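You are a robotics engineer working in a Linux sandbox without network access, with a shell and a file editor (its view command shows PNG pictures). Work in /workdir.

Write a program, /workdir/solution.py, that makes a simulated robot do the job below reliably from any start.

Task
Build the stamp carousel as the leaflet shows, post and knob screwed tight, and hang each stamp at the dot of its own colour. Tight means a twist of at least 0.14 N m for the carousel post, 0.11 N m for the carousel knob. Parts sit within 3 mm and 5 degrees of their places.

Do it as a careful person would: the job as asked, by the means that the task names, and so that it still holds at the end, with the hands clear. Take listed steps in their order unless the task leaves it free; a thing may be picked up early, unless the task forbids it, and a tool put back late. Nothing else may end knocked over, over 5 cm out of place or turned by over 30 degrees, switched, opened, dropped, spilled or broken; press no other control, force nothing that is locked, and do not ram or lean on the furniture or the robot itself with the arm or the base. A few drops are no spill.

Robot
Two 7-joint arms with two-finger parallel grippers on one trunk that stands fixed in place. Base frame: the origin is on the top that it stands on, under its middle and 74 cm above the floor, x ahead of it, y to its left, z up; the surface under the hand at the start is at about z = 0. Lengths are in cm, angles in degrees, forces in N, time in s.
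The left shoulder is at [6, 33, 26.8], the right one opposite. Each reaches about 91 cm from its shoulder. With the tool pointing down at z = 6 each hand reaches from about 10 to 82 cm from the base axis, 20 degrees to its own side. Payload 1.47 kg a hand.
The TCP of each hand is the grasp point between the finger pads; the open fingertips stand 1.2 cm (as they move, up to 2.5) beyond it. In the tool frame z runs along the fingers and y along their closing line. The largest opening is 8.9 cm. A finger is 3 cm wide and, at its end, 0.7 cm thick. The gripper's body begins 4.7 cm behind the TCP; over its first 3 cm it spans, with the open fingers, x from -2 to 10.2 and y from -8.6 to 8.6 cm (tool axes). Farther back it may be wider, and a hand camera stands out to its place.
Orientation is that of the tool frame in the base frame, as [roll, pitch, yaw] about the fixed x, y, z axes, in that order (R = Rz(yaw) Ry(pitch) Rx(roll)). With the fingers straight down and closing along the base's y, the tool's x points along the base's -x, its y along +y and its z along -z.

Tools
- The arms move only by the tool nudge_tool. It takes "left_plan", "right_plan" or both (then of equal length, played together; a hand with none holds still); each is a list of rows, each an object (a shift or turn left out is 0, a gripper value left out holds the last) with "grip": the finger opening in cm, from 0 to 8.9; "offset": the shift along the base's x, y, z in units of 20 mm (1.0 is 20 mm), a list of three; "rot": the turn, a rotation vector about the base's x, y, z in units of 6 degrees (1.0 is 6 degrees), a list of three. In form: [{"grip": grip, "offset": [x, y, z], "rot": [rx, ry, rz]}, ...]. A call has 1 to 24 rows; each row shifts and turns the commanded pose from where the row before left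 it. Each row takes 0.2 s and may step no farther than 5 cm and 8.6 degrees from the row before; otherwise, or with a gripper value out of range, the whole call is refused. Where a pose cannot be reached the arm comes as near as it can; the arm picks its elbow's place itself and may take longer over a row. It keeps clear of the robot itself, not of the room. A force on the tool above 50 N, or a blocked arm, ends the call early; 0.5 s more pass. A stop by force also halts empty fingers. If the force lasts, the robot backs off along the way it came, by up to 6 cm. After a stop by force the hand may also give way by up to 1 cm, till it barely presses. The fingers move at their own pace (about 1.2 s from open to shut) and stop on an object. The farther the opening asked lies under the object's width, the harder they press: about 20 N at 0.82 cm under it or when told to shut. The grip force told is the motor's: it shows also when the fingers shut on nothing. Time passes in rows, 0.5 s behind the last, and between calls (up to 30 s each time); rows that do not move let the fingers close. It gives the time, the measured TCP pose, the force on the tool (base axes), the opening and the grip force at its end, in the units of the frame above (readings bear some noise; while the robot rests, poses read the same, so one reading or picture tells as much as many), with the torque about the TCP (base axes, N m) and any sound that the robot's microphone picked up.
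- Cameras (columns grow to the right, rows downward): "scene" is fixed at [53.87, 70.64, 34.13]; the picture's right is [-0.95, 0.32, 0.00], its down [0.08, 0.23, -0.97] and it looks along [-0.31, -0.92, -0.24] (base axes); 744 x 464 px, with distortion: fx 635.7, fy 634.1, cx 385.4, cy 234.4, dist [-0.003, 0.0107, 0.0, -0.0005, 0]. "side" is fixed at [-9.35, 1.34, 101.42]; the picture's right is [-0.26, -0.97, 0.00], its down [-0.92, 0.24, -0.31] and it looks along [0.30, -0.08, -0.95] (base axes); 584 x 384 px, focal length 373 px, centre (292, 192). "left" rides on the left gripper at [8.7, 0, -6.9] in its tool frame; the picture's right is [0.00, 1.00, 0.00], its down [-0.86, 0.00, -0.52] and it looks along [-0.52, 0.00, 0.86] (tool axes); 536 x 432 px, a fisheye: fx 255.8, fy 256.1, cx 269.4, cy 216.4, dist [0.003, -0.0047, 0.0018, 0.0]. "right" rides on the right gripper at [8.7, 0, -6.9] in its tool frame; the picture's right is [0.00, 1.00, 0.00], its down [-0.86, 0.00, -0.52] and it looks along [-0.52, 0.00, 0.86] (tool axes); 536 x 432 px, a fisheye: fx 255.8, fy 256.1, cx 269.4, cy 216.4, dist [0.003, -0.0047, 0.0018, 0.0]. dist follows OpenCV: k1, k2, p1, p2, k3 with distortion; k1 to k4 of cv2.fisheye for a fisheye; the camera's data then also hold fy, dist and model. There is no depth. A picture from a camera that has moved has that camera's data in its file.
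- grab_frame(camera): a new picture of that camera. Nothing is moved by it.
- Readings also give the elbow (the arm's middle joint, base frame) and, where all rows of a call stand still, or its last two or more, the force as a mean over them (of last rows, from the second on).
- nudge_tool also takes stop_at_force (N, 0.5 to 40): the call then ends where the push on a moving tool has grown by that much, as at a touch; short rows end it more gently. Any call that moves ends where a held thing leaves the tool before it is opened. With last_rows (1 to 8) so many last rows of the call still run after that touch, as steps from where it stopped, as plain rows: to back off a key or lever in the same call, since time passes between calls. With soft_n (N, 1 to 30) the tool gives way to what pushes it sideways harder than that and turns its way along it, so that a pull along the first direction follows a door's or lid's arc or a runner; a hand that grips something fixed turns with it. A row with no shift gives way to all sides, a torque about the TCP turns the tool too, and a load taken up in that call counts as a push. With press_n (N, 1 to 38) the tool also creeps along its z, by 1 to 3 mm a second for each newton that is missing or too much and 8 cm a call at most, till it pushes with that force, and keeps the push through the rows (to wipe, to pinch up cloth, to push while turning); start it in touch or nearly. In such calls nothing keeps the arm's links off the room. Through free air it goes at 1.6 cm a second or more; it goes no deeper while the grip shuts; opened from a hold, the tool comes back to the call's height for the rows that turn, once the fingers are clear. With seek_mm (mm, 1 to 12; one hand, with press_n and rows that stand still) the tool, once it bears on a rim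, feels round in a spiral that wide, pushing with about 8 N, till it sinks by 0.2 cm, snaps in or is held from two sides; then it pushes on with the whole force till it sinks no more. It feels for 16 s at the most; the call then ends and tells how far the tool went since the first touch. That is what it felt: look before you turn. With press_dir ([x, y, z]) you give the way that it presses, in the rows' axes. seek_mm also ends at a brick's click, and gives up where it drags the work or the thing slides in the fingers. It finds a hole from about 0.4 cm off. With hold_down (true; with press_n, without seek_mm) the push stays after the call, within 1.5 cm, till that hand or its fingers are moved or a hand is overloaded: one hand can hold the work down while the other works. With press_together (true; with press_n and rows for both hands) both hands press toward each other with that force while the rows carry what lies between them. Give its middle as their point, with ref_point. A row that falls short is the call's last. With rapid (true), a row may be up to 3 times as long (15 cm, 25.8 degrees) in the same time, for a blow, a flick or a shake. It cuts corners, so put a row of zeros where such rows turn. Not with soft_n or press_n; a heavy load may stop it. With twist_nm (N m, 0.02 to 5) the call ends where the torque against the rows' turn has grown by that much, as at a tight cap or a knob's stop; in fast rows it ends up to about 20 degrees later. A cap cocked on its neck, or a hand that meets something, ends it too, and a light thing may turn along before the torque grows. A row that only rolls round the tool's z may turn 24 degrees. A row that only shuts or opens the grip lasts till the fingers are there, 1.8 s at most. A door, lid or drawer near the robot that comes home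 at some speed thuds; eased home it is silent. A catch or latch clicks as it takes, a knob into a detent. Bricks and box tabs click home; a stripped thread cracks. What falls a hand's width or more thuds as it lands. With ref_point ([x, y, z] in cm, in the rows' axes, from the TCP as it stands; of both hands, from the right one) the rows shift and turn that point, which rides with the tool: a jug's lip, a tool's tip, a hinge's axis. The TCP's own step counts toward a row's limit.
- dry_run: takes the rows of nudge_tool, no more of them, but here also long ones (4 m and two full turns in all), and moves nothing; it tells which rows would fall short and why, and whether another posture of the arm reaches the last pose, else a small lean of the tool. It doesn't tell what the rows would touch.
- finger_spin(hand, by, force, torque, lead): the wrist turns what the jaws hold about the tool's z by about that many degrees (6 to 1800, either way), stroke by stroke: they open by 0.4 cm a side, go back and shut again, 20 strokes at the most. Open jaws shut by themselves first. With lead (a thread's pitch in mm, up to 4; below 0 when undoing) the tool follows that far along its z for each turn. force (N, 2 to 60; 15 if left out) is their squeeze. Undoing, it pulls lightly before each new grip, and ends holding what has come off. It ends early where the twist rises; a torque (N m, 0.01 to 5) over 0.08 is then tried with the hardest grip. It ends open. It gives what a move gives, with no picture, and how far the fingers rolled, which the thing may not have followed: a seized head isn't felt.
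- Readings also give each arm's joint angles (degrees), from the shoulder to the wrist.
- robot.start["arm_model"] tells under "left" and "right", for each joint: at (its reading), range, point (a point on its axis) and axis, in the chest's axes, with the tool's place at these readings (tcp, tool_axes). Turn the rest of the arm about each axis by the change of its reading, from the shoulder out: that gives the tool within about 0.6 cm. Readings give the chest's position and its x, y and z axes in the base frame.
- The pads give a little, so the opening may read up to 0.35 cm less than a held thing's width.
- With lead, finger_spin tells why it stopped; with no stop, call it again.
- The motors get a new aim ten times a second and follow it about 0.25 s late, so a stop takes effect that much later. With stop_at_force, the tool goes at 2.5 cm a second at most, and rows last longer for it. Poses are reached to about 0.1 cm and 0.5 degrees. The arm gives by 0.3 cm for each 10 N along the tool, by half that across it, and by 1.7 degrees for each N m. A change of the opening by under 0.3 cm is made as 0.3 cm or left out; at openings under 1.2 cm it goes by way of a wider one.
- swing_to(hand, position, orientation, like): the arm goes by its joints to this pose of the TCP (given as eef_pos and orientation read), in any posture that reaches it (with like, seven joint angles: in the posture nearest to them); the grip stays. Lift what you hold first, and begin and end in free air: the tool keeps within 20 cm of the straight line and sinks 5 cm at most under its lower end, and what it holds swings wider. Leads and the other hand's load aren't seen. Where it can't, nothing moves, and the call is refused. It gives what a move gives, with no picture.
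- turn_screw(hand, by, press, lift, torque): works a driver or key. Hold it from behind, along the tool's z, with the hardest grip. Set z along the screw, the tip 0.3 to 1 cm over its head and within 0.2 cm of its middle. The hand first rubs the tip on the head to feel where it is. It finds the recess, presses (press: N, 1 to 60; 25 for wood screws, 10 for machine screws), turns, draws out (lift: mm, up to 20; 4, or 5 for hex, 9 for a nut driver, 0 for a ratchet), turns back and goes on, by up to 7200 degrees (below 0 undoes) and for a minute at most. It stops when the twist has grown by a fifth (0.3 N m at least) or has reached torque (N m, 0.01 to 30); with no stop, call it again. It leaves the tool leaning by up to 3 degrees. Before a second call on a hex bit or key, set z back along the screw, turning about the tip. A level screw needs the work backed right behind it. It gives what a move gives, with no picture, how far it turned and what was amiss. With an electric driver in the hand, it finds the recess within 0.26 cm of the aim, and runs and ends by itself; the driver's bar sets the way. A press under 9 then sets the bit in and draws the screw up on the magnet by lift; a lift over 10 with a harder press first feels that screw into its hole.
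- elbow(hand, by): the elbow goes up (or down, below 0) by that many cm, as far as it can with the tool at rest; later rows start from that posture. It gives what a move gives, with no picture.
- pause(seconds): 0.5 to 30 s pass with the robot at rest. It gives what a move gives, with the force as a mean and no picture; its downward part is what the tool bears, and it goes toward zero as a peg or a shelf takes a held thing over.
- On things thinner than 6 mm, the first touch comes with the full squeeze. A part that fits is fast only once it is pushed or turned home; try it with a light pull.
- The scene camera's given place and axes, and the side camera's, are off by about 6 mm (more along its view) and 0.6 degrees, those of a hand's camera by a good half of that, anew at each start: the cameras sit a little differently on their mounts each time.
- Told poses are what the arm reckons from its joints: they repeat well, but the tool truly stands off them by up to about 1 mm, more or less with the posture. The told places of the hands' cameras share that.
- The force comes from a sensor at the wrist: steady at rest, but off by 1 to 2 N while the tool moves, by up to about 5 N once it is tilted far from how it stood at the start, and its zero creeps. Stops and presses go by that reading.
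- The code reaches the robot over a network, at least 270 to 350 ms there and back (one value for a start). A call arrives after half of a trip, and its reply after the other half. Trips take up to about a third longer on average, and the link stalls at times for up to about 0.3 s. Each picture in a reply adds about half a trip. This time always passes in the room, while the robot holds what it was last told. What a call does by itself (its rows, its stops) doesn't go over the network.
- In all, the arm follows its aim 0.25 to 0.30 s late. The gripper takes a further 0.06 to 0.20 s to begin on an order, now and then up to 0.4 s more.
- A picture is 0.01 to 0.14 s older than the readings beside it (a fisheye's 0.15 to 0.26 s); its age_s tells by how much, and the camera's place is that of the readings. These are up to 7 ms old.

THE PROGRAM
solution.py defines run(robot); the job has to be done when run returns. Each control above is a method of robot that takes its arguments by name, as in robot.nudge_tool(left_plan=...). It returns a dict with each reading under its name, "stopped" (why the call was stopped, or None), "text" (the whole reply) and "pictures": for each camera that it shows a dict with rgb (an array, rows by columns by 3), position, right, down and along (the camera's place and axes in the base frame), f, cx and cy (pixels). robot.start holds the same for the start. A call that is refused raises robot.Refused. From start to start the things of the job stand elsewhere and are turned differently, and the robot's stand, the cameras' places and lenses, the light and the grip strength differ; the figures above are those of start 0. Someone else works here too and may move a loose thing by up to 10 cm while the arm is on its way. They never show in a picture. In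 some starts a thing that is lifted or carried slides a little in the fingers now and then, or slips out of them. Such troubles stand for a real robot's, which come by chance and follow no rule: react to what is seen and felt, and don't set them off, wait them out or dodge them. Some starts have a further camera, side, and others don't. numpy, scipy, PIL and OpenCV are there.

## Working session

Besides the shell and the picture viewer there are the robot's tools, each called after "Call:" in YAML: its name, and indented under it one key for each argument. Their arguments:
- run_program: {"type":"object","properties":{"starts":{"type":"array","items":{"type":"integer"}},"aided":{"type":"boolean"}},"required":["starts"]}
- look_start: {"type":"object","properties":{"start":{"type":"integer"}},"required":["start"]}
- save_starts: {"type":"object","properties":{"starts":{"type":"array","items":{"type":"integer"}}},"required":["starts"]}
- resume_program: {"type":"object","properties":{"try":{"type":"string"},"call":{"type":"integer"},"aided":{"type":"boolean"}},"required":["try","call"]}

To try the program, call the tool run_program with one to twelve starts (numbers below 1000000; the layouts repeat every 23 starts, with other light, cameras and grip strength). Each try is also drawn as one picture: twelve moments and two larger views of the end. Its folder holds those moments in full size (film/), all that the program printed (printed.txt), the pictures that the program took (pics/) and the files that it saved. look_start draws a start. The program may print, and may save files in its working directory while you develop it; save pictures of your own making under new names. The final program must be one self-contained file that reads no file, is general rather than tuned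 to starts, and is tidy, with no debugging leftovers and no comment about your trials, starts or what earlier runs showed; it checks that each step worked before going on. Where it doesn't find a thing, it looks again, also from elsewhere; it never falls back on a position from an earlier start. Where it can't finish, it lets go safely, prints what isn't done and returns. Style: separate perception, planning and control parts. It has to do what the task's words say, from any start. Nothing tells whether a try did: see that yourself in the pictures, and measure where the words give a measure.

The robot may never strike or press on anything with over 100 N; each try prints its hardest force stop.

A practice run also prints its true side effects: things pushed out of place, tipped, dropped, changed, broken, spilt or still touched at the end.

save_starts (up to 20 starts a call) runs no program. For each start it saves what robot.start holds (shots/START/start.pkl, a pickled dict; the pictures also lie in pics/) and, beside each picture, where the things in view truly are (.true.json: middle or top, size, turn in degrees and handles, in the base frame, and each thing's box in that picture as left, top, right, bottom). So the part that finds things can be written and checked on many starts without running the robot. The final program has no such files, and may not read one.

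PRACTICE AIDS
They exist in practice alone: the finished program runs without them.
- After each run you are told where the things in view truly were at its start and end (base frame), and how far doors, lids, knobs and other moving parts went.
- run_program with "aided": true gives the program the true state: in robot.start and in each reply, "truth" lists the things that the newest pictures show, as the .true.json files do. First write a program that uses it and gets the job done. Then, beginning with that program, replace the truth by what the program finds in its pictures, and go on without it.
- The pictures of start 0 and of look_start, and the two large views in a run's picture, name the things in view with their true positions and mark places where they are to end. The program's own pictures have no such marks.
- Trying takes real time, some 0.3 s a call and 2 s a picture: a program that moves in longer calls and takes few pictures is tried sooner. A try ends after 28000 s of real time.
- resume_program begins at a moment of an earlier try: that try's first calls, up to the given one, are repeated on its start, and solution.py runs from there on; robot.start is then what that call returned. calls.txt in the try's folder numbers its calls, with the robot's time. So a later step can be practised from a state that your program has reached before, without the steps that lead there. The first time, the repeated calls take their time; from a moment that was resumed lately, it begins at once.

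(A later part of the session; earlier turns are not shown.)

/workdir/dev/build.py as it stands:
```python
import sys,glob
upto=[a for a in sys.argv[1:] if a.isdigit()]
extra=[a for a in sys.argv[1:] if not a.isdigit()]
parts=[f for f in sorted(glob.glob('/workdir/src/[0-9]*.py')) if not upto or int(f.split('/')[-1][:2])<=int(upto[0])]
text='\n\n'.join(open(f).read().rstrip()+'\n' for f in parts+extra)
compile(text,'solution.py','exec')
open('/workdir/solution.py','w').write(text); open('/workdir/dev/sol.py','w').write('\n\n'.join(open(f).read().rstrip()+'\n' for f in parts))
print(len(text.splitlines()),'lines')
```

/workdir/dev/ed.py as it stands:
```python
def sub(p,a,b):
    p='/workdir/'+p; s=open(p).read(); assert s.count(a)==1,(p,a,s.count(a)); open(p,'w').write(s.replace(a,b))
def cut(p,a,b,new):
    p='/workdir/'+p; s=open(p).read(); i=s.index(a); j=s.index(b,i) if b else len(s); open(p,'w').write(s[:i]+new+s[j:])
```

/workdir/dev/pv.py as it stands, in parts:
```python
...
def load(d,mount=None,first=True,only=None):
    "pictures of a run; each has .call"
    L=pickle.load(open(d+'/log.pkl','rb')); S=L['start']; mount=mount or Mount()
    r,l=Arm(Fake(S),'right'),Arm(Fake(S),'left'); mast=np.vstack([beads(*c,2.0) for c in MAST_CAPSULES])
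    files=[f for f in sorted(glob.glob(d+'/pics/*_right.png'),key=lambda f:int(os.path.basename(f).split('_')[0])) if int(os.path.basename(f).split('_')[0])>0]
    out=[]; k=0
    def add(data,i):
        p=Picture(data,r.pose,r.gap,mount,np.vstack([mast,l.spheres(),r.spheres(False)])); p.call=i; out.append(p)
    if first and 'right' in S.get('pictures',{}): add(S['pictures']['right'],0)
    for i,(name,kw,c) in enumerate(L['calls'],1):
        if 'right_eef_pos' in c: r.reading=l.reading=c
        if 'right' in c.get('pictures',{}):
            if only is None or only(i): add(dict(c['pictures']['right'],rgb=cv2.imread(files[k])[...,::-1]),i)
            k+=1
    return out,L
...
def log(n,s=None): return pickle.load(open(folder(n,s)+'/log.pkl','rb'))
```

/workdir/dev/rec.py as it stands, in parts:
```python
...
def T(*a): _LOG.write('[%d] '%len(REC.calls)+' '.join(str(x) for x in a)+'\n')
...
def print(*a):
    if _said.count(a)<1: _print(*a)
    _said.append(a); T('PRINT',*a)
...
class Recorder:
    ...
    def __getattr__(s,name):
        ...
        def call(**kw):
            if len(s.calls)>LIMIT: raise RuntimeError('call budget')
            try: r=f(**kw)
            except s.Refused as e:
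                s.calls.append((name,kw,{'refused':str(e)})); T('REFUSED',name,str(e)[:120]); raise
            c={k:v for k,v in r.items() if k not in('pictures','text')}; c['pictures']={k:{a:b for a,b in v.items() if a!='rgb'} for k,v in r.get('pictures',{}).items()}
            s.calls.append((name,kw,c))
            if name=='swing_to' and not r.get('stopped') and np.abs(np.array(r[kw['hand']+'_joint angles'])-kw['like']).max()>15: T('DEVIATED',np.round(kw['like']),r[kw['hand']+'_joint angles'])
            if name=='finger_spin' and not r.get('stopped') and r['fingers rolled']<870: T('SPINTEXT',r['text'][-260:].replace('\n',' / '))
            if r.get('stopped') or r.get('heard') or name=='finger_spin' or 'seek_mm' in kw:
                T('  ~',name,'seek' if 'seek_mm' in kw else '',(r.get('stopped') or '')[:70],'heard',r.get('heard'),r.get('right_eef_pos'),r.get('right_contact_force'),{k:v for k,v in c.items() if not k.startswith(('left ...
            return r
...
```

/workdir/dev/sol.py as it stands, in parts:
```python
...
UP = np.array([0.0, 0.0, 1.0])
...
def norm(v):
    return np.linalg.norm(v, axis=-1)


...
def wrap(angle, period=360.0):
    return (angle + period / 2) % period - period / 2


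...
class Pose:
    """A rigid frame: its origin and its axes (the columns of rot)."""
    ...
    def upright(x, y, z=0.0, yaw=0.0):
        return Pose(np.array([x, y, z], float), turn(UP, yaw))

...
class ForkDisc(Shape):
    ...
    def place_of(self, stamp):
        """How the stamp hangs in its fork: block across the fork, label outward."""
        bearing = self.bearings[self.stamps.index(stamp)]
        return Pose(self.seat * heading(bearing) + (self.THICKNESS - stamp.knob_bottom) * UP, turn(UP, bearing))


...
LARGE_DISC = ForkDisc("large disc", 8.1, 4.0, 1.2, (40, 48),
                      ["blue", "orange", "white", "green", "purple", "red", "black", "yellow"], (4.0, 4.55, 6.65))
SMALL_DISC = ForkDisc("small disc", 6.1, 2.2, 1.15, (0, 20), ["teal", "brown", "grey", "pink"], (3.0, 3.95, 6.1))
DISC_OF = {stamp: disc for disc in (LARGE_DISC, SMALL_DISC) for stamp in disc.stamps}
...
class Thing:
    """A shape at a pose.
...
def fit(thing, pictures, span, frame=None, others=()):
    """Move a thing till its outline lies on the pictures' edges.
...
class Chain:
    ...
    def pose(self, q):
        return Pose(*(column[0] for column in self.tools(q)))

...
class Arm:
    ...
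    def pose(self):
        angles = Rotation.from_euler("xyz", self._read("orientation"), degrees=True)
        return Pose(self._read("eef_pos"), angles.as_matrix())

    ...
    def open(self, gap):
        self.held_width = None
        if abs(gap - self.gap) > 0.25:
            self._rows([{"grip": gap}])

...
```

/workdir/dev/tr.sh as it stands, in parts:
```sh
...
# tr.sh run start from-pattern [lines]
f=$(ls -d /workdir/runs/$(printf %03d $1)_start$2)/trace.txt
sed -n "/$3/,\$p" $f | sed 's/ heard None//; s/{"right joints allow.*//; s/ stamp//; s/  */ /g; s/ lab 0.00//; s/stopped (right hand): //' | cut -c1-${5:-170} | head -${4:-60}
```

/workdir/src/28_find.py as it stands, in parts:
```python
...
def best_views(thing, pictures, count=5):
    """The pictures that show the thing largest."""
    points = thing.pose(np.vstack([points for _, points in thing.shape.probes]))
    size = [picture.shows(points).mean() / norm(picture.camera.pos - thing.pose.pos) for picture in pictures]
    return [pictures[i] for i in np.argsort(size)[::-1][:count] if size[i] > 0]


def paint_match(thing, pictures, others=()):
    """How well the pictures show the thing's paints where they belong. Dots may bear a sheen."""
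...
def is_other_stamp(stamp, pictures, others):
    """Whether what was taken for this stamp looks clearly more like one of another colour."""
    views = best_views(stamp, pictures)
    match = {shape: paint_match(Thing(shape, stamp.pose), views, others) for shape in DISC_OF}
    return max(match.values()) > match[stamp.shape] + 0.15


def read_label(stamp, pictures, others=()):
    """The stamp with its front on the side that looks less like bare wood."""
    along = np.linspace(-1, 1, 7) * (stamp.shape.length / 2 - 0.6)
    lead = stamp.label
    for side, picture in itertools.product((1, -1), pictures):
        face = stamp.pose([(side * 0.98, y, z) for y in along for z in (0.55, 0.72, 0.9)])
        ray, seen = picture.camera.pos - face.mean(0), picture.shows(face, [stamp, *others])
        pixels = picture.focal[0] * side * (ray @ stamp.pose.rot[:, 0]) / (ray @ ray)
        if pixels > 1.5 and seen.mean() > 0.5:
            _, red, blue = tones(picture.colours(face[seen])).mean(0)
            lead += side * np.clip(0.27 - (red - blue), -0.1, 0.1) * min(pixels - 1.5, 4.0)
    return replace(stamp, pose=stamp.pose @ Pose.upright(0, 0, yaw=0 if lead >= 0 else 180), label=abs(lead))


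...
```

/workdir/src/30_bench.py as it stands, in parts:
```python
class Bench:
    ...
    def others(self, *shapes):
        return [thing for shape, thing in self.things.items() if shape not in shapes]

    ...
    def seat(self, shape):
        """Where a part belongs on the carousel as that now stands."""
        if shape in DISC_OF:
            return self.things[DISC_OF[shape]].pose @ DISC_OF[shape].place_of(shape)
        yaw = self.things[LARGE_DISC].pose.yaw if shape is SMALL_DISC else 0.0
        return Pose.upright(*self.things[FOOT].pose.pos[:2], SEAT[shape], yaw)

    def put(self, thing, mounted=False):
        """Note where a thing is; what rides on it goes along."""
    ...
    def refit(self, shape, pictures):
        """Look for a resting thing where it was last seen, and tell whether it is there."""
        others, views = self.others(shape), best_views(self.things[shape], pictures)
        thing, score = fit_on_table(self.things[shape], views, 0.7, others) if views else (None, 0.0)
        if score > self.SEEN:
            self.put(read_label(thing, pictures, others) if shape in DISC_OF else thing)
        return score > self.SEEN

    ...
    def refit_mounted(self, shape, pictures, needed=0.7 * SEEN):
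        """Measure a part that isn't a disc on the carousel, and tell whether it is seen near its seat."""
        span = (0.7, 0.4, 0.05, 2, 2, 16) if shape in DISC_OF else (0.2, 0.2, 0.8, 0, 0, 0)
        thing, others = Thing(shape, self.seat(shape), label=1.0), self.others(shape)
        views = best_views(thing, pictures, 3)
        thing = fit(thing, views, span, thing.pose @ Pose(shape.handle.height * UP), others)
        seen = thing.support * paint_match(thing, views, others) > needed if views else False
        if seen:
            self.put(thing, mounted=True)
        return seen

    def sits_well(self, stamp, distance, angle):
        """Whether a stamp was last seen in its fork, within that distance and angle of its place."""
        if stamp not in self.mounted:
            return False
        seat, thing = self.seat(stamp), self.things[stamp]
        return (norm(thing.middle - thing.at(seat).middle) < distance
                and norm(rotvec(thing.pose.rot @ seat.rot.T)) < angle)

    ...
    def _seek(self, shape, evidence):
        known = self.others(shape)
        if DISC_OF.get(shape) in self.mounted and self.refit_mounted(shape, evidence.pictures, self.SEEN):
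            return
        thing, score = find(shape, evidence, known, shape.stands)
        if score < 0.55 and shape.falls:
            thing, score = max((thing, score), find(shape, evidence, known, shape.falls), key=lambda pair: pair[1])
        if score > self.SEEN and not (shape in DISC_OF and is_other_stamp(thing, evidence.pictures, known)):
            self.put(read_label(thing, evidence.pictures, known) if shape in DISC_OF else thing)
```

```bash
cd /workdir && cat > dev/e.py <<'E'
from ed import *
cut('src/30_bench.py','''        thing, others = Thing(shape, self.seat(shape), label=1.0)''','    def sits_well','''        seat, others = self.seat(shape), self.others(shape)
        backward = shape in self.mounted and abs(wrap(self.things[shape].pose.yaw - seat.yaw)) > 90
        thing = Thing(shape, seat @ Pose.upright(0, 0, yaw=180 * backward), label=0.5)
        views = best_views(thing, pictures, 3)
        thing = fit(thing, views, span, thing.pose @ Pose(shape.handle.height * UP), others)
        seen = thing.support * paint_match(thing, views, others) > needed if views else False
        if seen:
            self.put(read_label(thing, views, others), mounted=True)
        return seen

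''')
sub('src/30_bench.py','self.put(read_label(thing, pictures, others) if shape in DISC_OF else thing)','self.put(read_label(thing, pictures, others))')
sub('src/30_bench.py','''and not (shape in DISC_OF and is_other_stamp(thing, evidence.pictures, known)):
            self.put(read_label(thing, evidence.pictures, known) if shape in DISC_OF else thing)''','''and not (shape in DISC_OF and is_other_stamp(thing, evidence.pictures, known)):
            self.put(read_label(thing, evidence.pictures, known))''')
sub('src/28_find.py','''    """The stamp with its front on the side that looks less like bare wood."""
''','''    """A stamp with its front on the side that looks less like bare wood; any other thing as it is."""
    if stamp.shape not in DISC_OF:
        return stamp
''')
E
python3 dev/e.py && python3 dev/build.py dev/rec.py; cat > dev/judge.py <<'E'
"judge.py run: final state from the last truth in each aided log"
from pv import *
import re
for d in sorted(glob.glob('/workdir/runs/%03d_start*'%int(sys.argv[1])),key=lambda d:int(d.split('start')[1])):
    L=pickle.load(open(d+'/log.pkl','rb')); T={}
    for _,_,c in L['calls']:
        for t in c.get('truth') or []: T[t['name']]=t
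    worst=[0,0,'','']
    for disc,nm in ((LARGE_DISC,'large fork disc'),(SMALL_DISC,'small fork disc')):
        D=Pose.upright(*T[nm]['centre'][:2],T[nm]['centre'][2]-1.1,T[nm]['yaw'])
        for st in disc.stamps:
            t=T[st.name.replace(' ',' knob ')]; p=D@disc.place_of(st); e=norm((p(st.height/2*UP)-t['centre'])[:2]); a=max(abs(wrap(t['yaw']-90-p.yaw)),t['tilt'])
            if e>worst[0]: worst[0]=e; worst[2]=st.name[:5]
            if a>worst[1]: worst[1]=a; worst[3]=st.name[:5]
    tr=open(d+'/trace.txt').read()
    print(d.split('/')[-1],'%.2f %s %.0f %s'%(worst[0],worst[2],worst[1],worst[3]),'discs %d'%wrap(T['small fork disc']['yaw']-T['large fork disc']['yaw']),'wrench',re.findall(r'wrench \S+ (\S+)',tr)[-2:],len(re.findall('wrench',tr)),'spins',[(int(c['fingers rolled']),(c['stopped'] or '')[-7:]) for n,_,c in L['calls'] if n=='finger_spin' and (c['stopped'] or c['fingers rolled']<890)],set(re.findall(r'up to \d+ N|limit at \d+|crack',tr)))
E
cd dev; python3 judge.py 31
```

```text
2461 lines
031_start1 0.23 white 1 orang discs 4 wrench ['0.205', '0.257'] 4 spins [(665, '.12 N m'), (640, ''), (597, 'ked for')] set()
031_start2 0.17 pink  2 white discs 10 wrench ['0.205', '0.241'] 4 spins [(774, ''), (128, '.15 N m'), (366, 'ked for')] set()
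031_start3 0.18 orang 2 white discs 3 wrench ['0.204', '0.287'] 7 spins [(686, ''), (374, ''), (650, '.12 N m'), (398, 'ked for')] set()
031_start4 0.17 blue  1 white discs 4 wrench ['0.195', '0.235'] 5 spins [(768, ''), (138, '.12 N m'), (354, 'ked for')] {'up to 52 N'}
031_start7 30.60 brown 149 grey  discs 0 wrench ['0.148', '0.220'] 3 spins [(520, '.12 N m')] set()
031_start9 0.17 red s 2 red s discs 3 wrench ['0.211'] 1 spins [(831, ''), (730, ''), (355, ''), (191, '.20 N m'), (351, 'ked for')] set()
031_start12 0.26 red s 2 brown discs 7 wrench ['0.203', '0.275'] 6 spins [(745, ''), (198, '.13 N m'), (334, 'ked for')] set()
031_start16 0.22 blue  1 blue  discs 1 wrench ['0.138', '0.228'] 13 spins [(571, '.10 N m'), (594, ''), (641, ''), (880, ''), (30, 'ked for')] set()
```

Call:
run_program:
  starts: [11,13,14,15,17,18,19,20,21,22]
  aided: true

```text
start 11: the program ran to its end; ended at 3329 s after 1501 calls; force stops 0; side effects: none; picture: runs/032_start11/film.png
truly, at the start (base frame, cm): carousel foot middle [28.8, -32.9, 1.4], turned -95.0 degrees; spacer tube middle [24.6, -42.8, 3.1], turned 116.0 degrees; large fork disc middle [41.8, -13.8, 1.1], turned -91.0 degrees; black knob stamp middle [27.0, -7.8, 3.4], turned -162.0 degrees; yellow knob stamp middle [14.0, -18.5, 3.4], turned -93.0 degrees; blue knob stamp middle [39.6, -43.7, 3.4], turned -71.0 degrees; orange knob stamp middle [13.7, -24.4, 3.4], turned 109.0 degrees; white knob stamp middle [7.3, -55.7, 3.4], turned 70.0 degrees; green knob stamp middle [26.7, -57.1, 3.4], turned -59.0 degrees; purple knob stamp middle [13.1, -42.1, 3.4], turned -41.0 degrees; red knob stamp middle [42.6, -0.7, 3.4], turned -59.0 degrees; small fork disc middle [43.9, -57.6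, 1.1], turned 72.0 degrees; pink knob stamp middle [19.4, -48.8, 3.1], turned -170.0 degrees; teal knob stamp middle [28.1, -21.5, 3.1], turned -79.0 degrees; brown knob stamp middle [24.6, -63.5, 3.1], turned 163.0 degrees; grey knob stamp middle [24.4, -14.3, 3.1], turned -113.0 degrees
truly, at the end (base frame, cm): carousel foot middle [26.8, -31.2, 1.4], turned -89.0 degrees; spacer tube middle [32.1, -51.7, 3.1], turned 161.0 degrees; large fork disc middle [26.8, -31.2, 8.7], turned -70.0 degrees; black knob stamp middle [20.7, -33.5, 6.7], turned -73.0 degrees; yellow knob stamp middle [18.4, -34.0, 1.6], turned -74.0 degrees; blue knob stamp middle [29.0, -37.5, 6.7], turned 19.0 degrees; orange knob stamp middle [32.8, -34.0, 6.7], turned 130.0 degrees; white knob stamp middle [38.8, -18.1, 1.6], turned -121.0 degrees; green knob stamp middle [38.6, -17.0, 2.1], turned 37.0 degrees; purple knob stamp middle [14.1, -55.7, 3.4], turned -90.0 degrees; red knob stamp middle [20.6, -28.3, 6.7], turned -133.0 degrees; small fork disc middle [43.9, -57.6, 1.1], turned 72.0 degrees; pink knob stamp middle [24.2, -53.7, 3.1], turned -135.0 degrees; teal knob stamp middle [14.2, -63.8, 3.1], turned -91.0 degrees; brown knob stamp middle [24.6, -63.5, 3.1], turned 163.0 degrees; grey knob stamp middle [24.6, -12.3, 3.1], turned -113.0 degrees
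Trying to hang the purple stamp: the purple stamp hangs off its place.
Trying to hang the white stamp: the white stamp hangs off its place.
Trying to hang the white stamp: the arm has no free way there.
Trying to hang the yellow stamp: the yellow stamp hangs off its place.
Trying to hang the blue stamp: the part slipped out of the fingers.
Trying to hang the blue stamp: the arm has no free way there.
Trying to hang the purple stamp: the part slipped out of the fingers.
Trying to hang the black stamp: the part slipped out of the fingers.
Trying to hang the black stamp: the arm has no free way there.
Trying to hang the black stamp: the grey stamp is no longer in its place.
Trying to hang the red stamp: the part slipped out of the fingers.
Trying to hang the red stamp: the arm has no free way there.
Trying to hang the green stamp: the green stamp is no longer in its place.
Trying to hang the green stamp: the fingers did not find the green stamp.
Trying to hang the blue stamp: the blue stamp does not stay in its place.
Trying to hang the blue stamp: the carousel is no longer in its place.
Trying to hang the purple stamp: the yellow stamp can't be moved to a free spot.
Trying to hang the white stamp: the white stamp is nowhere to be seen.
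call budget
cpu 513 s, calls 1501

start 13: the program ran to its end; ended at 1551 s after 681 calls; force stops 0; side effects: none; picture: runs/032_start13/film.png
truly, at the start (base frame, cm): carousel foot middle [33.2, -13.5, 1.4], turned 177.0 degrees; spacer tube middle [35.5, -43.8, 3.1], turned -60.0 degrees; large fork disc middle [40.5, 3.9, 1.1], turned -92.0 degrees; black knob stamp middle [26.8, 4.5, 3.4], turned 6.0 degrees; yellow knob stamp middle [20.4, 12.0, 3.4], turned -120.0 degrees; blue knob stamp middle [22.2, -13.7, 3.4], turned 30.0 degrees; orange knob stamp middle [15.0, -6.6, 3.4], turned -32.0 degrees; white knob stamp middle [9.2, -44.7, 3.4], turned -52.0 degrees; green knob stamp middle [25.8, -25.1, 3.4], turned -20.0 degrees; purple knob stamp middle [7.3, -17.6, 3.4], turned 171.0 degrees; red knob stamp middle [42.9, 16.9, 3.4], turned 164.0 degrees; small fork disc middle [41.7, -33.2, 1.1], turned -86.0 degrees; pink knob stamp middle [20.4, -42.9, 3.1], turned 173.0 degrees; teal knob stamp middle [23.9, -3.7, 3.1], turned -105.0 degrees; brown knob stamp middle [19.6, -34.0, 3.1], turned 151.0 degrees; grey knob stamp middle [10.0, 3.0, 3.1], turned -108.0 degrees
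truly, at the end (base frame, cm): carousel foot middle [32.9, -14.1, 1.4], turned 177.0 degrees; spacer tube middle [32.9, -14.1, 12.9], turned -33.0 degrees; large fork disc middle [32.8, -14.1, 8.7], turned -124.0 degrees; black knob stamp middle [27.3, -10.3, 6.7], turned -124.0 degrees; yellow knob stamp middle [26.4, -15.2, 6.7], turned -79.0 degrees; blue knob stamp middle [29.2, -19.4, 6.7], turned -36.0 degrees; orange knob stamp middle [34.0, -20.4, 6.7], turned 11.0 degrees; white knob stamp middle [38.2, -17.7, 6.7], turned 54.0 degrees; green knob stamp middle [39.1, -12.7, 6.7], turned 100.0 degrees; purple knob stamp middle [36.4, -8.6, 6.7], turned 144.0 degrees; red knob stamp middle [31.5, -7.6, 6.7], turned -169.0 degrees; small fork disc middle [32.9, -14.1, 17.1], turned -124.0 degrees; pink knob stamp middle [29.0, -11.4, 15.4], turned -124.0 degrees; teal knob stamp middle [30.3, -17.7, 15.4], turned -36.0 degrees; brown knob stamp middle [36.8, -16.7, 15.4], turned 60.0 degrees; grey knob stamp middle [35.5, -10.3, 15.4], turned 145.0 degrees
Trying to hang the blue stamp: the blue stamp hangs off its place.
Trying to hang the white stamp: the arm has no free way there.
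The carousel is built and all stamps hang.
cpu 105 s, calls 681

start 14: the program ran to its end; ended at 1440 s after 604 calls; force stops 0; side effects: none; picture: runs/032_start14/film.png
truly, at the start (base frame, cm): carousel foot middle [37.8, -28.8, 1.4], turned -69.0 degrees; spacer tube middle [26.6, -25.4, 3.1], turned -16.0 degrees; large fork disc middle [44.3, -10.4, 1.1], turned -84.0 degrees; black knob stamp middle [27.4, -15.8, 3.4], turned -67.0 degrees; yellow knob stamp middle [3.3, -10.8, 3.4], turned 61.0 degrees; blue knob stamp middle [29.9, -42.8, 3.4], turned -92.0 degrees; orange knob stamp middle [21.6, -16.0, 3.4], turned -161.0 degrees; white knob stamp middle [13.9, -44.2, 3.4], turned -165.0 degrees; green knob stamp middle [35.0, -43.7, 3.4], turned -71.0 degrees; purple knob stamp middle [23.8, -36.1, 3.4], turned -139.0 degrees; red knob stamp middle [22.7, -3.3, 3.4], turned 19.0 degrees; small fork disc middle [45.4, -55.5, 1.1], turned 3.0 degrees; pink knob stamp middle [18.8, -38.9, 3.1], turned -96.0 degrees; teal knob stamp middle [48.1, -25.1, 3.1], turned 88.0 degrees; brown knob stamp middle [32.8, -62.7, 3.1], turned 73.0 degrees; grey knob stamp middle [29.3, -5.5, 3.1], turned -75.0 degrees
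truly, at the end (base frame, cm): carousel foot middle [37.7, -28.8, 1.4], turned -71.0 degrees; spacer tube middle [37.7, -28.9, 12.9], turned -22.0 degrees; large fork disc middle [37.7, -28.9, 8.7], turned -106.0 degrees; black knob stamp middle [31.5, -27.2, 6.7], turned -106.0 degrees; yellow knob stamp middle [31.9, -32.1, 6.7], turned -61.0 degrees; blue knob stamp middle [35.9, -35.0, 6.7], turned -16.0 degrees; orange knob stamp middle [40.9, -34.7, 6.7], turned 30.0 degrees; white knob stamp middle [43.8, -30.7, 6.7], turned 74.0 degrees; green knob stamp middle [43.3, -25.8, 6.7], turned 119.0 degrees; purple knob stamp middle [39.5, -22.7, 6.7], turned 166.0 degrees; red knob stamp middle [34.5, -23.2, 6.7], turned -151.0 degrees; small fork disc middle [37.7, -28.9, 17.1], turned -106.0 degrees; pink knob stamp middle [33.3, -27.6, 15.4], turned -107.0 degrees; teal knob stamp middle [36.3, -33.3, 15.4], turned -16.0 degrees; brown knob stamp middle [42.1, -30.2, 15.4], turned 74.0 degrees; grey knob stamp middle [38.9, -24.6, 15.4], turned 162.0 degrees
The carousel is built and all stamps hang.
cpu 95 s, calls 604

start 15: the program ran to its end; ended at 2253 s after 973 calls; force stops 0; side effects: none; picture: runs/032_start15/film.png
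truly, at the start (base frame, cm): carousel foot middle [29.5, -51.0, 1.4], turned -93.0 degrees; spacer tube middle [39.7, -47.1, 3.1], turned 118.0 degrees; large fork disc middle [40.4, -26.7, 1.1], turned -92.0 degrees; black knob stamp middle [22.1, -29.4, 3.4], turned -54.0 degrees; yellow knob stamp middle [16.9, -16.1, 3.4], turned 126.0 degrees; blue knob stamp middle [27.5, -61.9, 3.4], turned 41.0 degrees; orange knob stamp middle [8.1, -46.7, 3.4], turned 57.0 degrees; white knob stamp middle [9.4, -76.6, 3.4], turned 112.0 degrees; green knob stamp middle [27.5, -70.2, 3.4], turned 45.0 degrees; purple knob stamp middle [12.6, -55.7, 3.4], turned 57.0 degrees; red knob stamp middle [25.3, -18.3, 3.4], turned -97.0 degrees; small fork disc middle [39.7, -65.7, 1.1], turned 173.0 degrees; pink knob stamp middle [10.3, -67.4, 3.1], turned -116.0 degrees; teal knob stamp middle [19.1, -50.2, 3.1], turned -37.0 degrees; brown knob stamp middle [26.3, -85.5, 3.1], turned 8.0 degrees; grey knob stamp middle [15.7, -25.1, 3.1], turned -23.0 degrees
truly, at the end (base frame, cm): carousel foot middle [29.8, -51.2, 1.4], turned -87.0 degrees; spacer tube middle [22.1, -77.5, 3.1], turned 65.0 degrees; large fork disc middle [29.7, -51.2, 8.7], turned -120.0 degrees; black knob stamp middle [24.1, -47.9, 6.7], turned -105.0 degrees; yellow knob stamp middle [23.1, -52.9, 6.7], turned -89.0 degrees; blue knob stamp middle [26.5, -56.8, 6.7], turned -40.0 degrees; orange knob stamp middle [31.4, -57.5, 6.7], turned 0.0 degrees; white knob stamp middle [35.7, -54.7, 6.7], turned 45.0 degrees; green knob stamp middle [36.2, -49.5, 6.7], turned 105.0 degrees; purple knob stamp middle [33.1, -45.5, 6.7], turned 145.0 degrees; red knob stamp middle [28.1, -45.0, 6.7],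 turned -160.0 degrees; small fork disc middle [39.7, -65.7, 1.1], turned 173.0 degrees; pink knob stamp middle [10.3, -67.4, 3.1], turned -116.0 degrees; teal knob stamp middle [31.9, -77.3, 3.1], turned -1.0 degrees; brown knob stamp middle [26.3, -85.5, 3.1], turned 8.0 degrees; grey knob stamp middle [15.7, -25.1, 3.1], turned -23.0 degrees
Trying to hang the blue stamp: the blue stamp hangs off its place.
Trying to hang the purple stamp: the purple stamp hangs off its place.
Trying to hang the purple stamp: the part slipped out of the fingers.
Trying to hang the purple stamp: the arm has no free way there.
Trying to hang the blue stamp: the part slipped out of the fingers.
Trying to hang the blue stamp: the arm has no free way there.
Trying to hang the red stamp: the part slipped out of the fingers.
Trying to hang the red stamp: the arm has no free way there.
Trying to hang the green stamp: the part slipped out of the fingers.
Trying to hang the green stamp: the arm has no free way there.
Stopping: not all stamps would go to their places.
Not done: spacer not in place, small disc not in place, knob not in place, blue stamp not in place, orange stamp not in place, white stamp not in place, purple stamp not in place, red stamp not in place, black stamp not in place, yellow stamp not in place, teal stamp not in place, brown stamp not in place, grey stamp not in place, pink stamp not in place, knob not tight.
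cpu 269 s, calls 973

start 17: the program ran to its end; ended at 2573 s after 1238 calls; force stops 0; side effects: none; picture: runs/032_start17/film.png
truly, at the start (base frame, cm): carousel foot middle [36.4, -16.1, 1.4], turned -97.0 degrees; spacer tube middle [51.0, -19.1, 4.3], turned 170.0 degrees; large fork disc middle [43.5, 2.6, 1.1], turned -87.0 degrees; black knob stamp middle [23.9, -0.4, 3.4], turned -98.0 degrees; yellow knob stamp middle [17.8, 10.7, 3.4], turned 3.0 degrees; blue knob stamp middle [40.9, -30.3, 3.4], turned -47.0 degrees; orange knob stamp middle [23.6, -10.1, 3.4], turned -132.0 degrees; white knob stamp middle [14.2, -42.4, 3.4], turned -117.0 degrees; green knob stamp middle [35.5, -30.1, 3.4], turned 100.0 degrees; purple knob stamp middle [20.3, -27.2, 3.4], turned -120.0 degrees; red knob stamp middle [26.3, 7.9, 3.4], turned -91.0 degrees; small fork disc middle [47.2, -44.0, 1.1], turned -10.0 degrees; pink knob stamp middle [29.0, -48.6, 3.1], turned 14.0 degrees; teal knob stamp middle [31.5, -1.3, 3.1], turned -115.0 degrees; brown knob stamp middle [23.8, -51.6, 3.1], turned 2.0 degrees; grey knob stamp middle [14.0, 1.1, 3.1], turned -124.0 degrees
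truly, at the end (base frame, cm): carousel foot middle [41.6, -8.6, 1.4], turned -105.0 degrees; spacer tube middle [51.0, -19.1, 4.3], turned 171.0 degrees; large fork disc middle [41.6, -8.6, 8.7], turned -101.0 degrees; black knob stamp middle [34.8, -7.4, 6.7], turned -144.0 degrees; yellow knob stamp middle [36.1, -12.3, 6.7], turned -55.0 degrees; blue knob stamp middle [40.3, -15.2, 6.7], turned -15.0 degrees; orange knob stamp middle [42.1, -29.6, 3.4], turned 0.0 degrees; white knob stamp middle [48.4, -9.9, 6.7], turned 74.0 degrees; green knob stamp middle [47.0, -4.9, 6.7], turned 96.0 degrees; purple knob stamp middle [26.1, 6.6, 3.4], turned -90.0 degrees; red knob stamp middle [38.0, -3.3, 6.7], turned -146.0 degrees; small fork disc middle [47.2, -44.0, 1.1], turned -10.0 degrees; pink knob stamp middle [29.0, -48.6, 3.1], turned 14.0 degrees; teal knob stamp middle [32.0, -31.5, 3.1], turned -136.0 degrees; brown knob stamp middle [23.8, -51.6, 3.1], turned 2.0 degrees; grey knob stamp middle [14.0, 1.1, 3.1], turned -124.0 degrees
Trying to hang the white stamp: the arm has no free way there.
Trying to hang the yellow stamp: the yellow stamp hangs off its place.
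Trying to hang the purple stamp: the carousel is no longer in its place.
Trying to hang the white stamp: the carousel is no longer in its place.
Trying to hang the green stamp: the carousel is no longer in its place.
Trying to hang the green stamp: the green stamp met something on its way in.
Trying to hang the green stamp: the green stamp is no longer in its place.
Trying to hang the green stamp: the arm has no free way there.
Trying to hang the purple stamp: the arm has no free way there.
Trying to hang the black stamp: the arm has no free way there.
Trying to hang the orange stamp: the orange stamp is no longer in its place.
Trying to hang the orange stamp: the arm has no free way there.
Trying to hang the red stamp: the arm has no free way there.
Trying to hang the red stamp: the carousel is no longer in its place.
Stopping: not all stamps would go to their places.
Not done: spacer not in place, small disc not in place, knob not in place, orange stamp not in place, white stamp not in place, green stamp not in place, purple stamp not in place, black stamp not in place, teal stamp not in place, brown stamp not in place, grey stamp not in place, pink stamp not in place, knob not tight.
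cpu 308 s, calls 1238

start 18: the program ran to its end; ended at 1518 s after 630 calls; force stops 0; side effects: none; picture: runs/032_start18/film.png
truly, at the start (base frame, cm): carousel foot middle [30.3, -2.1, 1.4], turned -86.0 degrees; spacer tube middle [16.3, 8.9, 3.1], turned 79.0 degrees; large fork disc middle [37.7, 15.8, 1.1], turned -86.0 degrees; black knob stamp middle [25.1, 20.7, 3.4], turned -64.0 degrees; yellow knob stamp middle [6.2, 14.6, 3.4], turned -47.0 degrees; blue knob stamp middle [24.7, -16.6, 3.4], turned 8.0 degrees; orange knob stamp middle [21.0, 8.2, 3.4], turned 127.0 degrees; white knob stamp middle [21.5, -27.9, 3.4], turned -7.0 degrees; green knob stamp middle [31.1, -12.2, 3.4], turned 44.0 degrees; purple knob stamp middle [12.3, -9.2, 3.4], turned 142.0 degrees; red knob stamp middle [31.5, 27.4, 3.4], turned 174.0 degrees; small fork disc middle [49.0, -27.8, 1.1], turned 57.0 degrees; pink knob stamp middle [4.8, -13.7, 3.1], turned -60.0 degrees; teal knob stamp middle [26.3, 10.0, 3.1], turned 138.0 degrees; brown knob stamp middle [22.8, -22.8, 3.1], turned -116.0 degrees; grey knob stamp middle [9.7, 5.8, 3.1], turned -113.0 degrees
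truly, at the end (base frame, cm): carousel foot middle [30.3, -2.1, 1.4], turned -86.0 degrees; spacer tube middle [30.3, -2.1, 12.9], turned 75.0 degrees; large fork disc middle [30.3, -2.1, 8.7], turned -83.0 degrees; black knob stamp middle [23.7, -2.9, 6.7], turned -85.0 degrees; yellow knob stamp middle [26.2, -7.2, 6.7], turned -39.0 degrees; blue knob stamp middle [31.1, -8.7, 6.7], turned 6.0 degrees; orange knob stamp middle [35.4, -6.2, 6.7], turned 51.0 degrees; white knob stamp middle [36.7, -1.4, 6.7], turned 96.0 degrees; green knob stamp middle [34.3, 3.0, 6.7], turned 142.0 degrees; purple knob stamp middle [29.6, 4.4, 6.7], turned -173.0 degrees; red knob stamp middle [25.2, 1.9, 6.7], turned -129.0 degrees; small fork disc middle [30.3, -2.1, 17.1], turned -83.0 degrees; pink knob stamp middle [25.9, -2.7, 15.4], turned -83.0 degrees; teal knob stamp middle [30.9, -6.6, 15.4], turned 11.0 degrees; brown knob stamp middle [34.8, -1.5, 15.4], turned 98.0 degrees; grey knob stamp middle [29.7, 2.3, 15.4], turned -173.0 degrees
Trying to put the large disc on: the part slipped out of the fingers.
The carousel is built and all stamps hang.
cpu 107 s, calls 630

start 19: the program ran to its end; ended at 1436 s after 623 calls; force stops 0; side effects: none; picture: runs/032_start19/film.png
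truly, at the start (base frame, cm): carousel foot middle [31.5, -24.8, 1.4], turned -83.0 degrees; spacer tube middle [49.9, -29.1, 3.1], turned -150.0 degrees; large fork disc middle [38.6, -3.9, 1.1], turned -85.0 degrees; black knob stamp middle [25.2, -7.2, 3.4], turned 93.0 degrees; yellow knob stamp middle [5.2, -9.1, 3.4], turned 33.0 degrees; blue knob stamp middle [33.0, -35.6, 3.4], turned 77.0 degrees; orange knob stamp middle [16.0, -29.2, 3.4], turned 138.0 degrees; white knob stamp middle [15.2, -45.7, 3.4], turned -143.0 degrees; green knob stamp middle [26.0, -48.1, 3.4], turned 124.0 degrees; purple knob stamp middle [27.5, -41.7, 3.4], turned -50.0 degrees; red knob stamp middle [11.1, -1.6, 3.4], turned -175.0 degrees; small fork disc middle [41.3, -47.0, 1.1], turned -5.0 degrees; pink knob stamp middle [21.1, -54.6, 3.1], turned 39.0 degrees; teal knob stamp middle [20.4, -17.2, 3.1], turned -59.0 degrees; brown knob stamp middle [39.1, -57.9, 3.1], turned -90.0 degrees; grey knob stamp middle [18.0, 1.1, 3.1], turned -162.0 degrees
truly, at the end (base frame, cm): carousel foot middle [31.5, -24.7, 1.4], turned -83.0 degrees; spacer tube middle [31.4, -24.7, 12.9], turned -149.0 degrees; large fork disc middle [31.5, -24.7, 8.7], turned -88.0 degrees; black knob stamp middle [25.1, -24.9, 6.7], turned -88.0 degrees; yellow knob stamp middle [27.0, -29.5, 6.7], turned -44.0 degrees; blue knob stamp middle [31.6, -31.4, 6.7], turned 2.0 degrees; orange knob stamp middle [36.2, -29.3, 6.7], turned 46.0 degrees; white knob stamp middle [37.9, -24.6, 6.7], turned 90.0 degrees; green knob stamp middle [36.0, -20.0, 6.7], turned 137.0 degrees; purple knob stamp middle [31.4, -18.2, 6.7], turned -179.0 degrees; red knob stamp middle [26.7, -20.3, 6.7],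 turned -133.0 degrees; small fork disc middle [31.5, -24.7, 17.1], turned -88.0 degrees; pink knob stamp middle [26.9, -24.8, 15.4], turned -89.0 degrees; teal knob stamp middle [31.6, -29.3, 15.4], turned 0.0 degrees; brown knob stamp middle [36.0, -24.7, 15.4], turned 91.0 degrees; grey knob stamp middle [31.3, -20.1, 15.4], turned -180.0 degrees
Trying to hang the orange stamp: the arm has no free way there.
Trying to put the small disc on: the fingers did not find the small disc.
Trying to hang the teal stamp: the arm has no free way there.
Trying to take the hand away: the arm has no free way there.
Stopping: could not take the hand away.
The carousel is built and all stamps hang.
cpu 114 s, calls 623

start 20: the program ran to its end; ended at 1459 s after 585 calls; force stops 0; side effects: none; picture: runs/032_start20/film.png
truly, at the start (base frame, cm): carousel foot middle [33.7, -29.3, 1.4], turned -82.0 degrees; spacer tube middle [44.8, -27.9, 3.1], turned 72.0 degrees; large fork disc middle [41.1, -10.6, 1.1], turned -81.0 degrees; black knob stamp middle [28.0, -10.2, 3.4], turned -136.0 degrees; yellow knob stamp middle [10.4, -5.8, 3.4], turned 105.0 degrees; blue knob stamp middle [29.5, -41.7, 3.4], turned 170.0 degrees; orange knob stamp middle [19.9, -26.4, 3.4], turned 10.0 degrees; white knob stamp middle [19.9, -59.2, 3.4], turned 35.0 degrees; green knob stamp middle [30.6, -55.6, 3.4], turned 147.0 degrees; purple knob stamp middle [15.0, -47.8, 3.4], turned -72.0 degrees; red knob stamp middle [16.3, -5.3, 3.4], turned -3.0 degrees; small fork disc middle [46.6, -51.6, 1.1], turned -121.0 degrees; pink knob stamp middle [23.0, -42.6, 3.1], turned -119.0 degrees; teal knob stamp middle [27.2, -20.1, 3.1], turned -53.0 degrees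; brown knob stamp middle [34.2, -61.3, 3.1], turned 4.0 degrees; grey knob stamp middle [4.4, -20.6, 3.1], turned 69.0 degrees
truly, at the end (base frame, cm): carousel foot middle [33.7, -29.3, 1.4], turned -82.0 degrees; spacer tube middle [33.7, -29.3, 12.9], turned 47.0 degrees; large fork disc middle [33.7, -29.3, 8.7], turned -104.0 degrees; black knob stamp middle [27.5, -27.6, 6.7], turned -104.0 degrees; yellow knob stamp middle [28.2, -32.6, 6.7], turned -61.0 degrees; blue knob stamp middle [32.2, -35.5, 6.7], turned -14.0 degrees; orange knob stamp middle [36.9, -34.8, 6.7], turned 30.0 degrees; white knob stamp middle [40.1, -31.0, 6.7], turned 76.0 degrees; green knob stamp middle [39.4, -25.9, 6.7], turned 120.0 degrees; purple knob stamp middle [35.3, -22.9, 6.7], turned 166.0 degrees; red knob stamp middle [30.4, -23.7, 6.7], turned -149.0 degrees; small fork disc middle [33.7, -29.2, 17.1], turned -105.0 degrees; pink knob stamp middle [29.5, -28.1, 15.4], turned -103.0 degrees; teal knob stamp middle [32.6, -33.6, 15.4], turned -14.0 degrees; brown knob stamp middle [38.1, -30.4, 15.4], turned 74.0 degrees; grey knob stamp middle [35.0, -24.8, 15.4], turned 166.0 degrees
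Trying to hang the grey stamp: the grey stamp hangs off its place.
The carousel is built and all stamps hang.
cpu 99 s, calls 585

start 21: the program ran to its end; ended at 1284 s after 543 calls; force stops 0; side effects: none; picture: runs/032_start21/film.png
truly, at the start (base frame, cm): carousel foot middle [37.1, -41.3, 1.4], turned -81.0 degrees; spacer tube middle [24.9, -37.1, 3.1], turned -174.0 degrees; large fork disc middle [42.4, -22.8, 1.1], turned -73.0 degrees; black knob stamp middle [28.7, -18.6, 3.4], turned -114.0 degrees; yellow knob stamp middle [12.6, -6.2, 3.4], turned 116.0 degrees; blue knob stamp middle [24.8, -45.0, 3.4], turned 33.0 degrees; orange knob stamp middle [23.4, -28.5, 3.4], turned 67.0 degrees; white knob stamp middle [12.1, -60.8, 3.4], turned -139.0 degrees; green knob stamp middle [28.7, -50.8, 3.4], turned -79.0 degrees; purple knob stamp middle [14.1, -41.7, 3.4], turned 2.0 degrees; red knob stamp middle [37.4, -8.6, 3.4], turned 65.0 degrees; small fork disc middle [47.9, -61.5, 1.1], turned -88.0 degrees; pink knob stamp middle [28.0, -61.3, 3.1], turned -178.0 degrees; teal knob stamp middle [29.3, -30.2, 3.1], turned -77.0 degrees; brown knob stamp middle [36.4, -66.9, 3.1], turned 178.0 degrees; grey knob stamp middle [14.1, -22.7, 3.1], turned 101.0 degrees
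truly, at the end (base frame, cm): carousel foot middle [37.2, -41.1, 1.4], turned -80.0 degrees; spacer tube middle [37.2, -41.1, 12.9], turned 143.0 degrees; large fork disc middle [37.2, -41.1, 8.7], turned -103.0 degrees; black knob stamp middle [31.0, -39.7, 6.7], turned -103.0 degrees; yellow knob stamp middle [31.7, -44.5, 6.7], turned -58.0 degrees; blue knob stamp middle [35.7, -47.5, 6.7], turned -13.0 degrees; orange knob stamp middle [40.7, -46.7, 6.7], turned 31.0 degrees; white knob stamp middle [43.5, -42.6, 6.7], turned 76.0 degrees; green knob stamp middle [42.8, -37.8, 6.7], turned 122.0 degrees; purple knob stamp middle [38.7, -34.7, 6.7], turned 168.0 degrees; red knob stamp middle [33.8, -35.6, 6.7], turned -148.0 degrees; small fork disc middle [37.2, -41.1, 17.1], turned -103.0 degrees; pink knob stamp middle [32.9, -40.1, 15.4], turned -104.0 degrees; teal knob stamp middle [36.2, -45.4, 15.4], turned -13.0 degrees; brown knob stamp middle [41.7, -42.1, 15.4], turned 76.0 degrees; grey knob stamp middle [38.3, -36.7, 15.4], turned 167.0 degrees
The carousel is built and all stamps hang.
cpu 92 s, calls 543

start 22: the program ran to its end; ended at 1282 s after 581 calls; force stops 0; side effects: none; picture: runs/032_start22/film.png
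truly, at the start (base frame, cm): carousel foot middle [31.1, -7.9, 1.4], turned -87.0 degrees; spacer tube middle [23.0, -35.5, 3.1], turned -128.0 degrees; large fork disc middle [38.2, 11.7, 1.1], turned -86.0 degrees; black knob stamp middle [25.8, 10.4, 3.4], turned -176.0 degrees; yellow knob stamp middle [14.3, 15.5, 3.4], turned -163.0 degrees; blue knob stamp middle [30.7, -20.3, 3.4], turned 166.0 degrees; orange knob stamp middle [19.5, 5.1, 3.4], turned -148.0 degrees; white knob stamp middle [29.0, -29.4, 3.4], turned -96.0 degrees; green knob stamp middle [30.6, -36.2, 3.4], turned 60.0 degrees; purple knob stamp middle [14.1, -20.3, 3.4], turned 58.0 degrees; red knob stamp middle [16.7, 21.3, 3.4], turned -89.0 degrees; small fork disc middle [41.1, -37.8, 1.1], turned 86.0 degrees; pink knob stamp middle [22.5, -30.2, 3.1], turned -164.0 degrees; teal knob stamp middle [26.7, 1.1, 3.1], turned -89.0 degrees; brown knob stamp middle [30.6, -41.7, 3.1], turned 0.0 degrees; grey knob stamp middle [20.7, 15.0, 3.1], turned -42.0 degrees
truly, at the end (base frame, cm): carousel foot middle [31.8, -6.9, 1.4], turned -91.0 degrees; spacer tube middle [23.0, -35.5, 3.1], turned -128.0 degrees; large fork disc middle [31.9, -6.9, 8.7], turned -108.0 degrees; black knob stamp middle [25.6, -4.8, 6.7], turned -109.0 degrees; yellow knob stamp middle [25.9, -9.9, 6.7], turned -64.0 degrees; blue knob stamp middle [29.7, -13.4, 6.7], turned -39.0 degrees; orange knob stamp middle [34.9, -13.1, 6.7], turned 36.0 degrees; white knob stamp middle [38.2, -9.0, 6.7], turned 49.0 degrees; green knob stamp middle [37.7, -4.1, 6.7], turned 126.0 degrees; purple knob stamp middle [33.9, -0.8, 6.7], turned 168.0 degrees; red knob stamp middle [29.0, -1.2, 6.7], turned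 -156.0 degrees; small fork disc middle [41.1, -37.8, 1.1], turned 86.0 degrees; pink knob stamp middle [22.5, -30.2, 3.1], turned -164.0 degrees; teal knob stamp middle [26.0, 20.6, 3.1], turned -46.0 degrees; brown knob stamp middle [30.6, -41.7, 3.1], turned 0.0 degrees; grey knob stamp middle [20.7, 15.0, 3.1], turned -42.0 degrees
Trying to hang the white stamp: the part slipped out of the fingers.
Trying to hang the white stamp: the arm has no free way there.
Trying to hang the white stamp: the white stamp hangs off its place.
Trying to hang the purple stamp: the purple stamp met something on its way in.
Trying to hang the purple stamp: the arm has no free way there.
Stopping: not all stamps would go to their places.
Not done: spacer not in place, small disc not in place, knob not in place, blue stamp not in place, orange stamp not in place, white stamp not in place, green stamp not in place, purple stamp not in place, teal stamp not in place, brown stamp not in place, grey stamp not in place, pink stamp not in place, knob not tight.
cpu 160 s, calls 581
```

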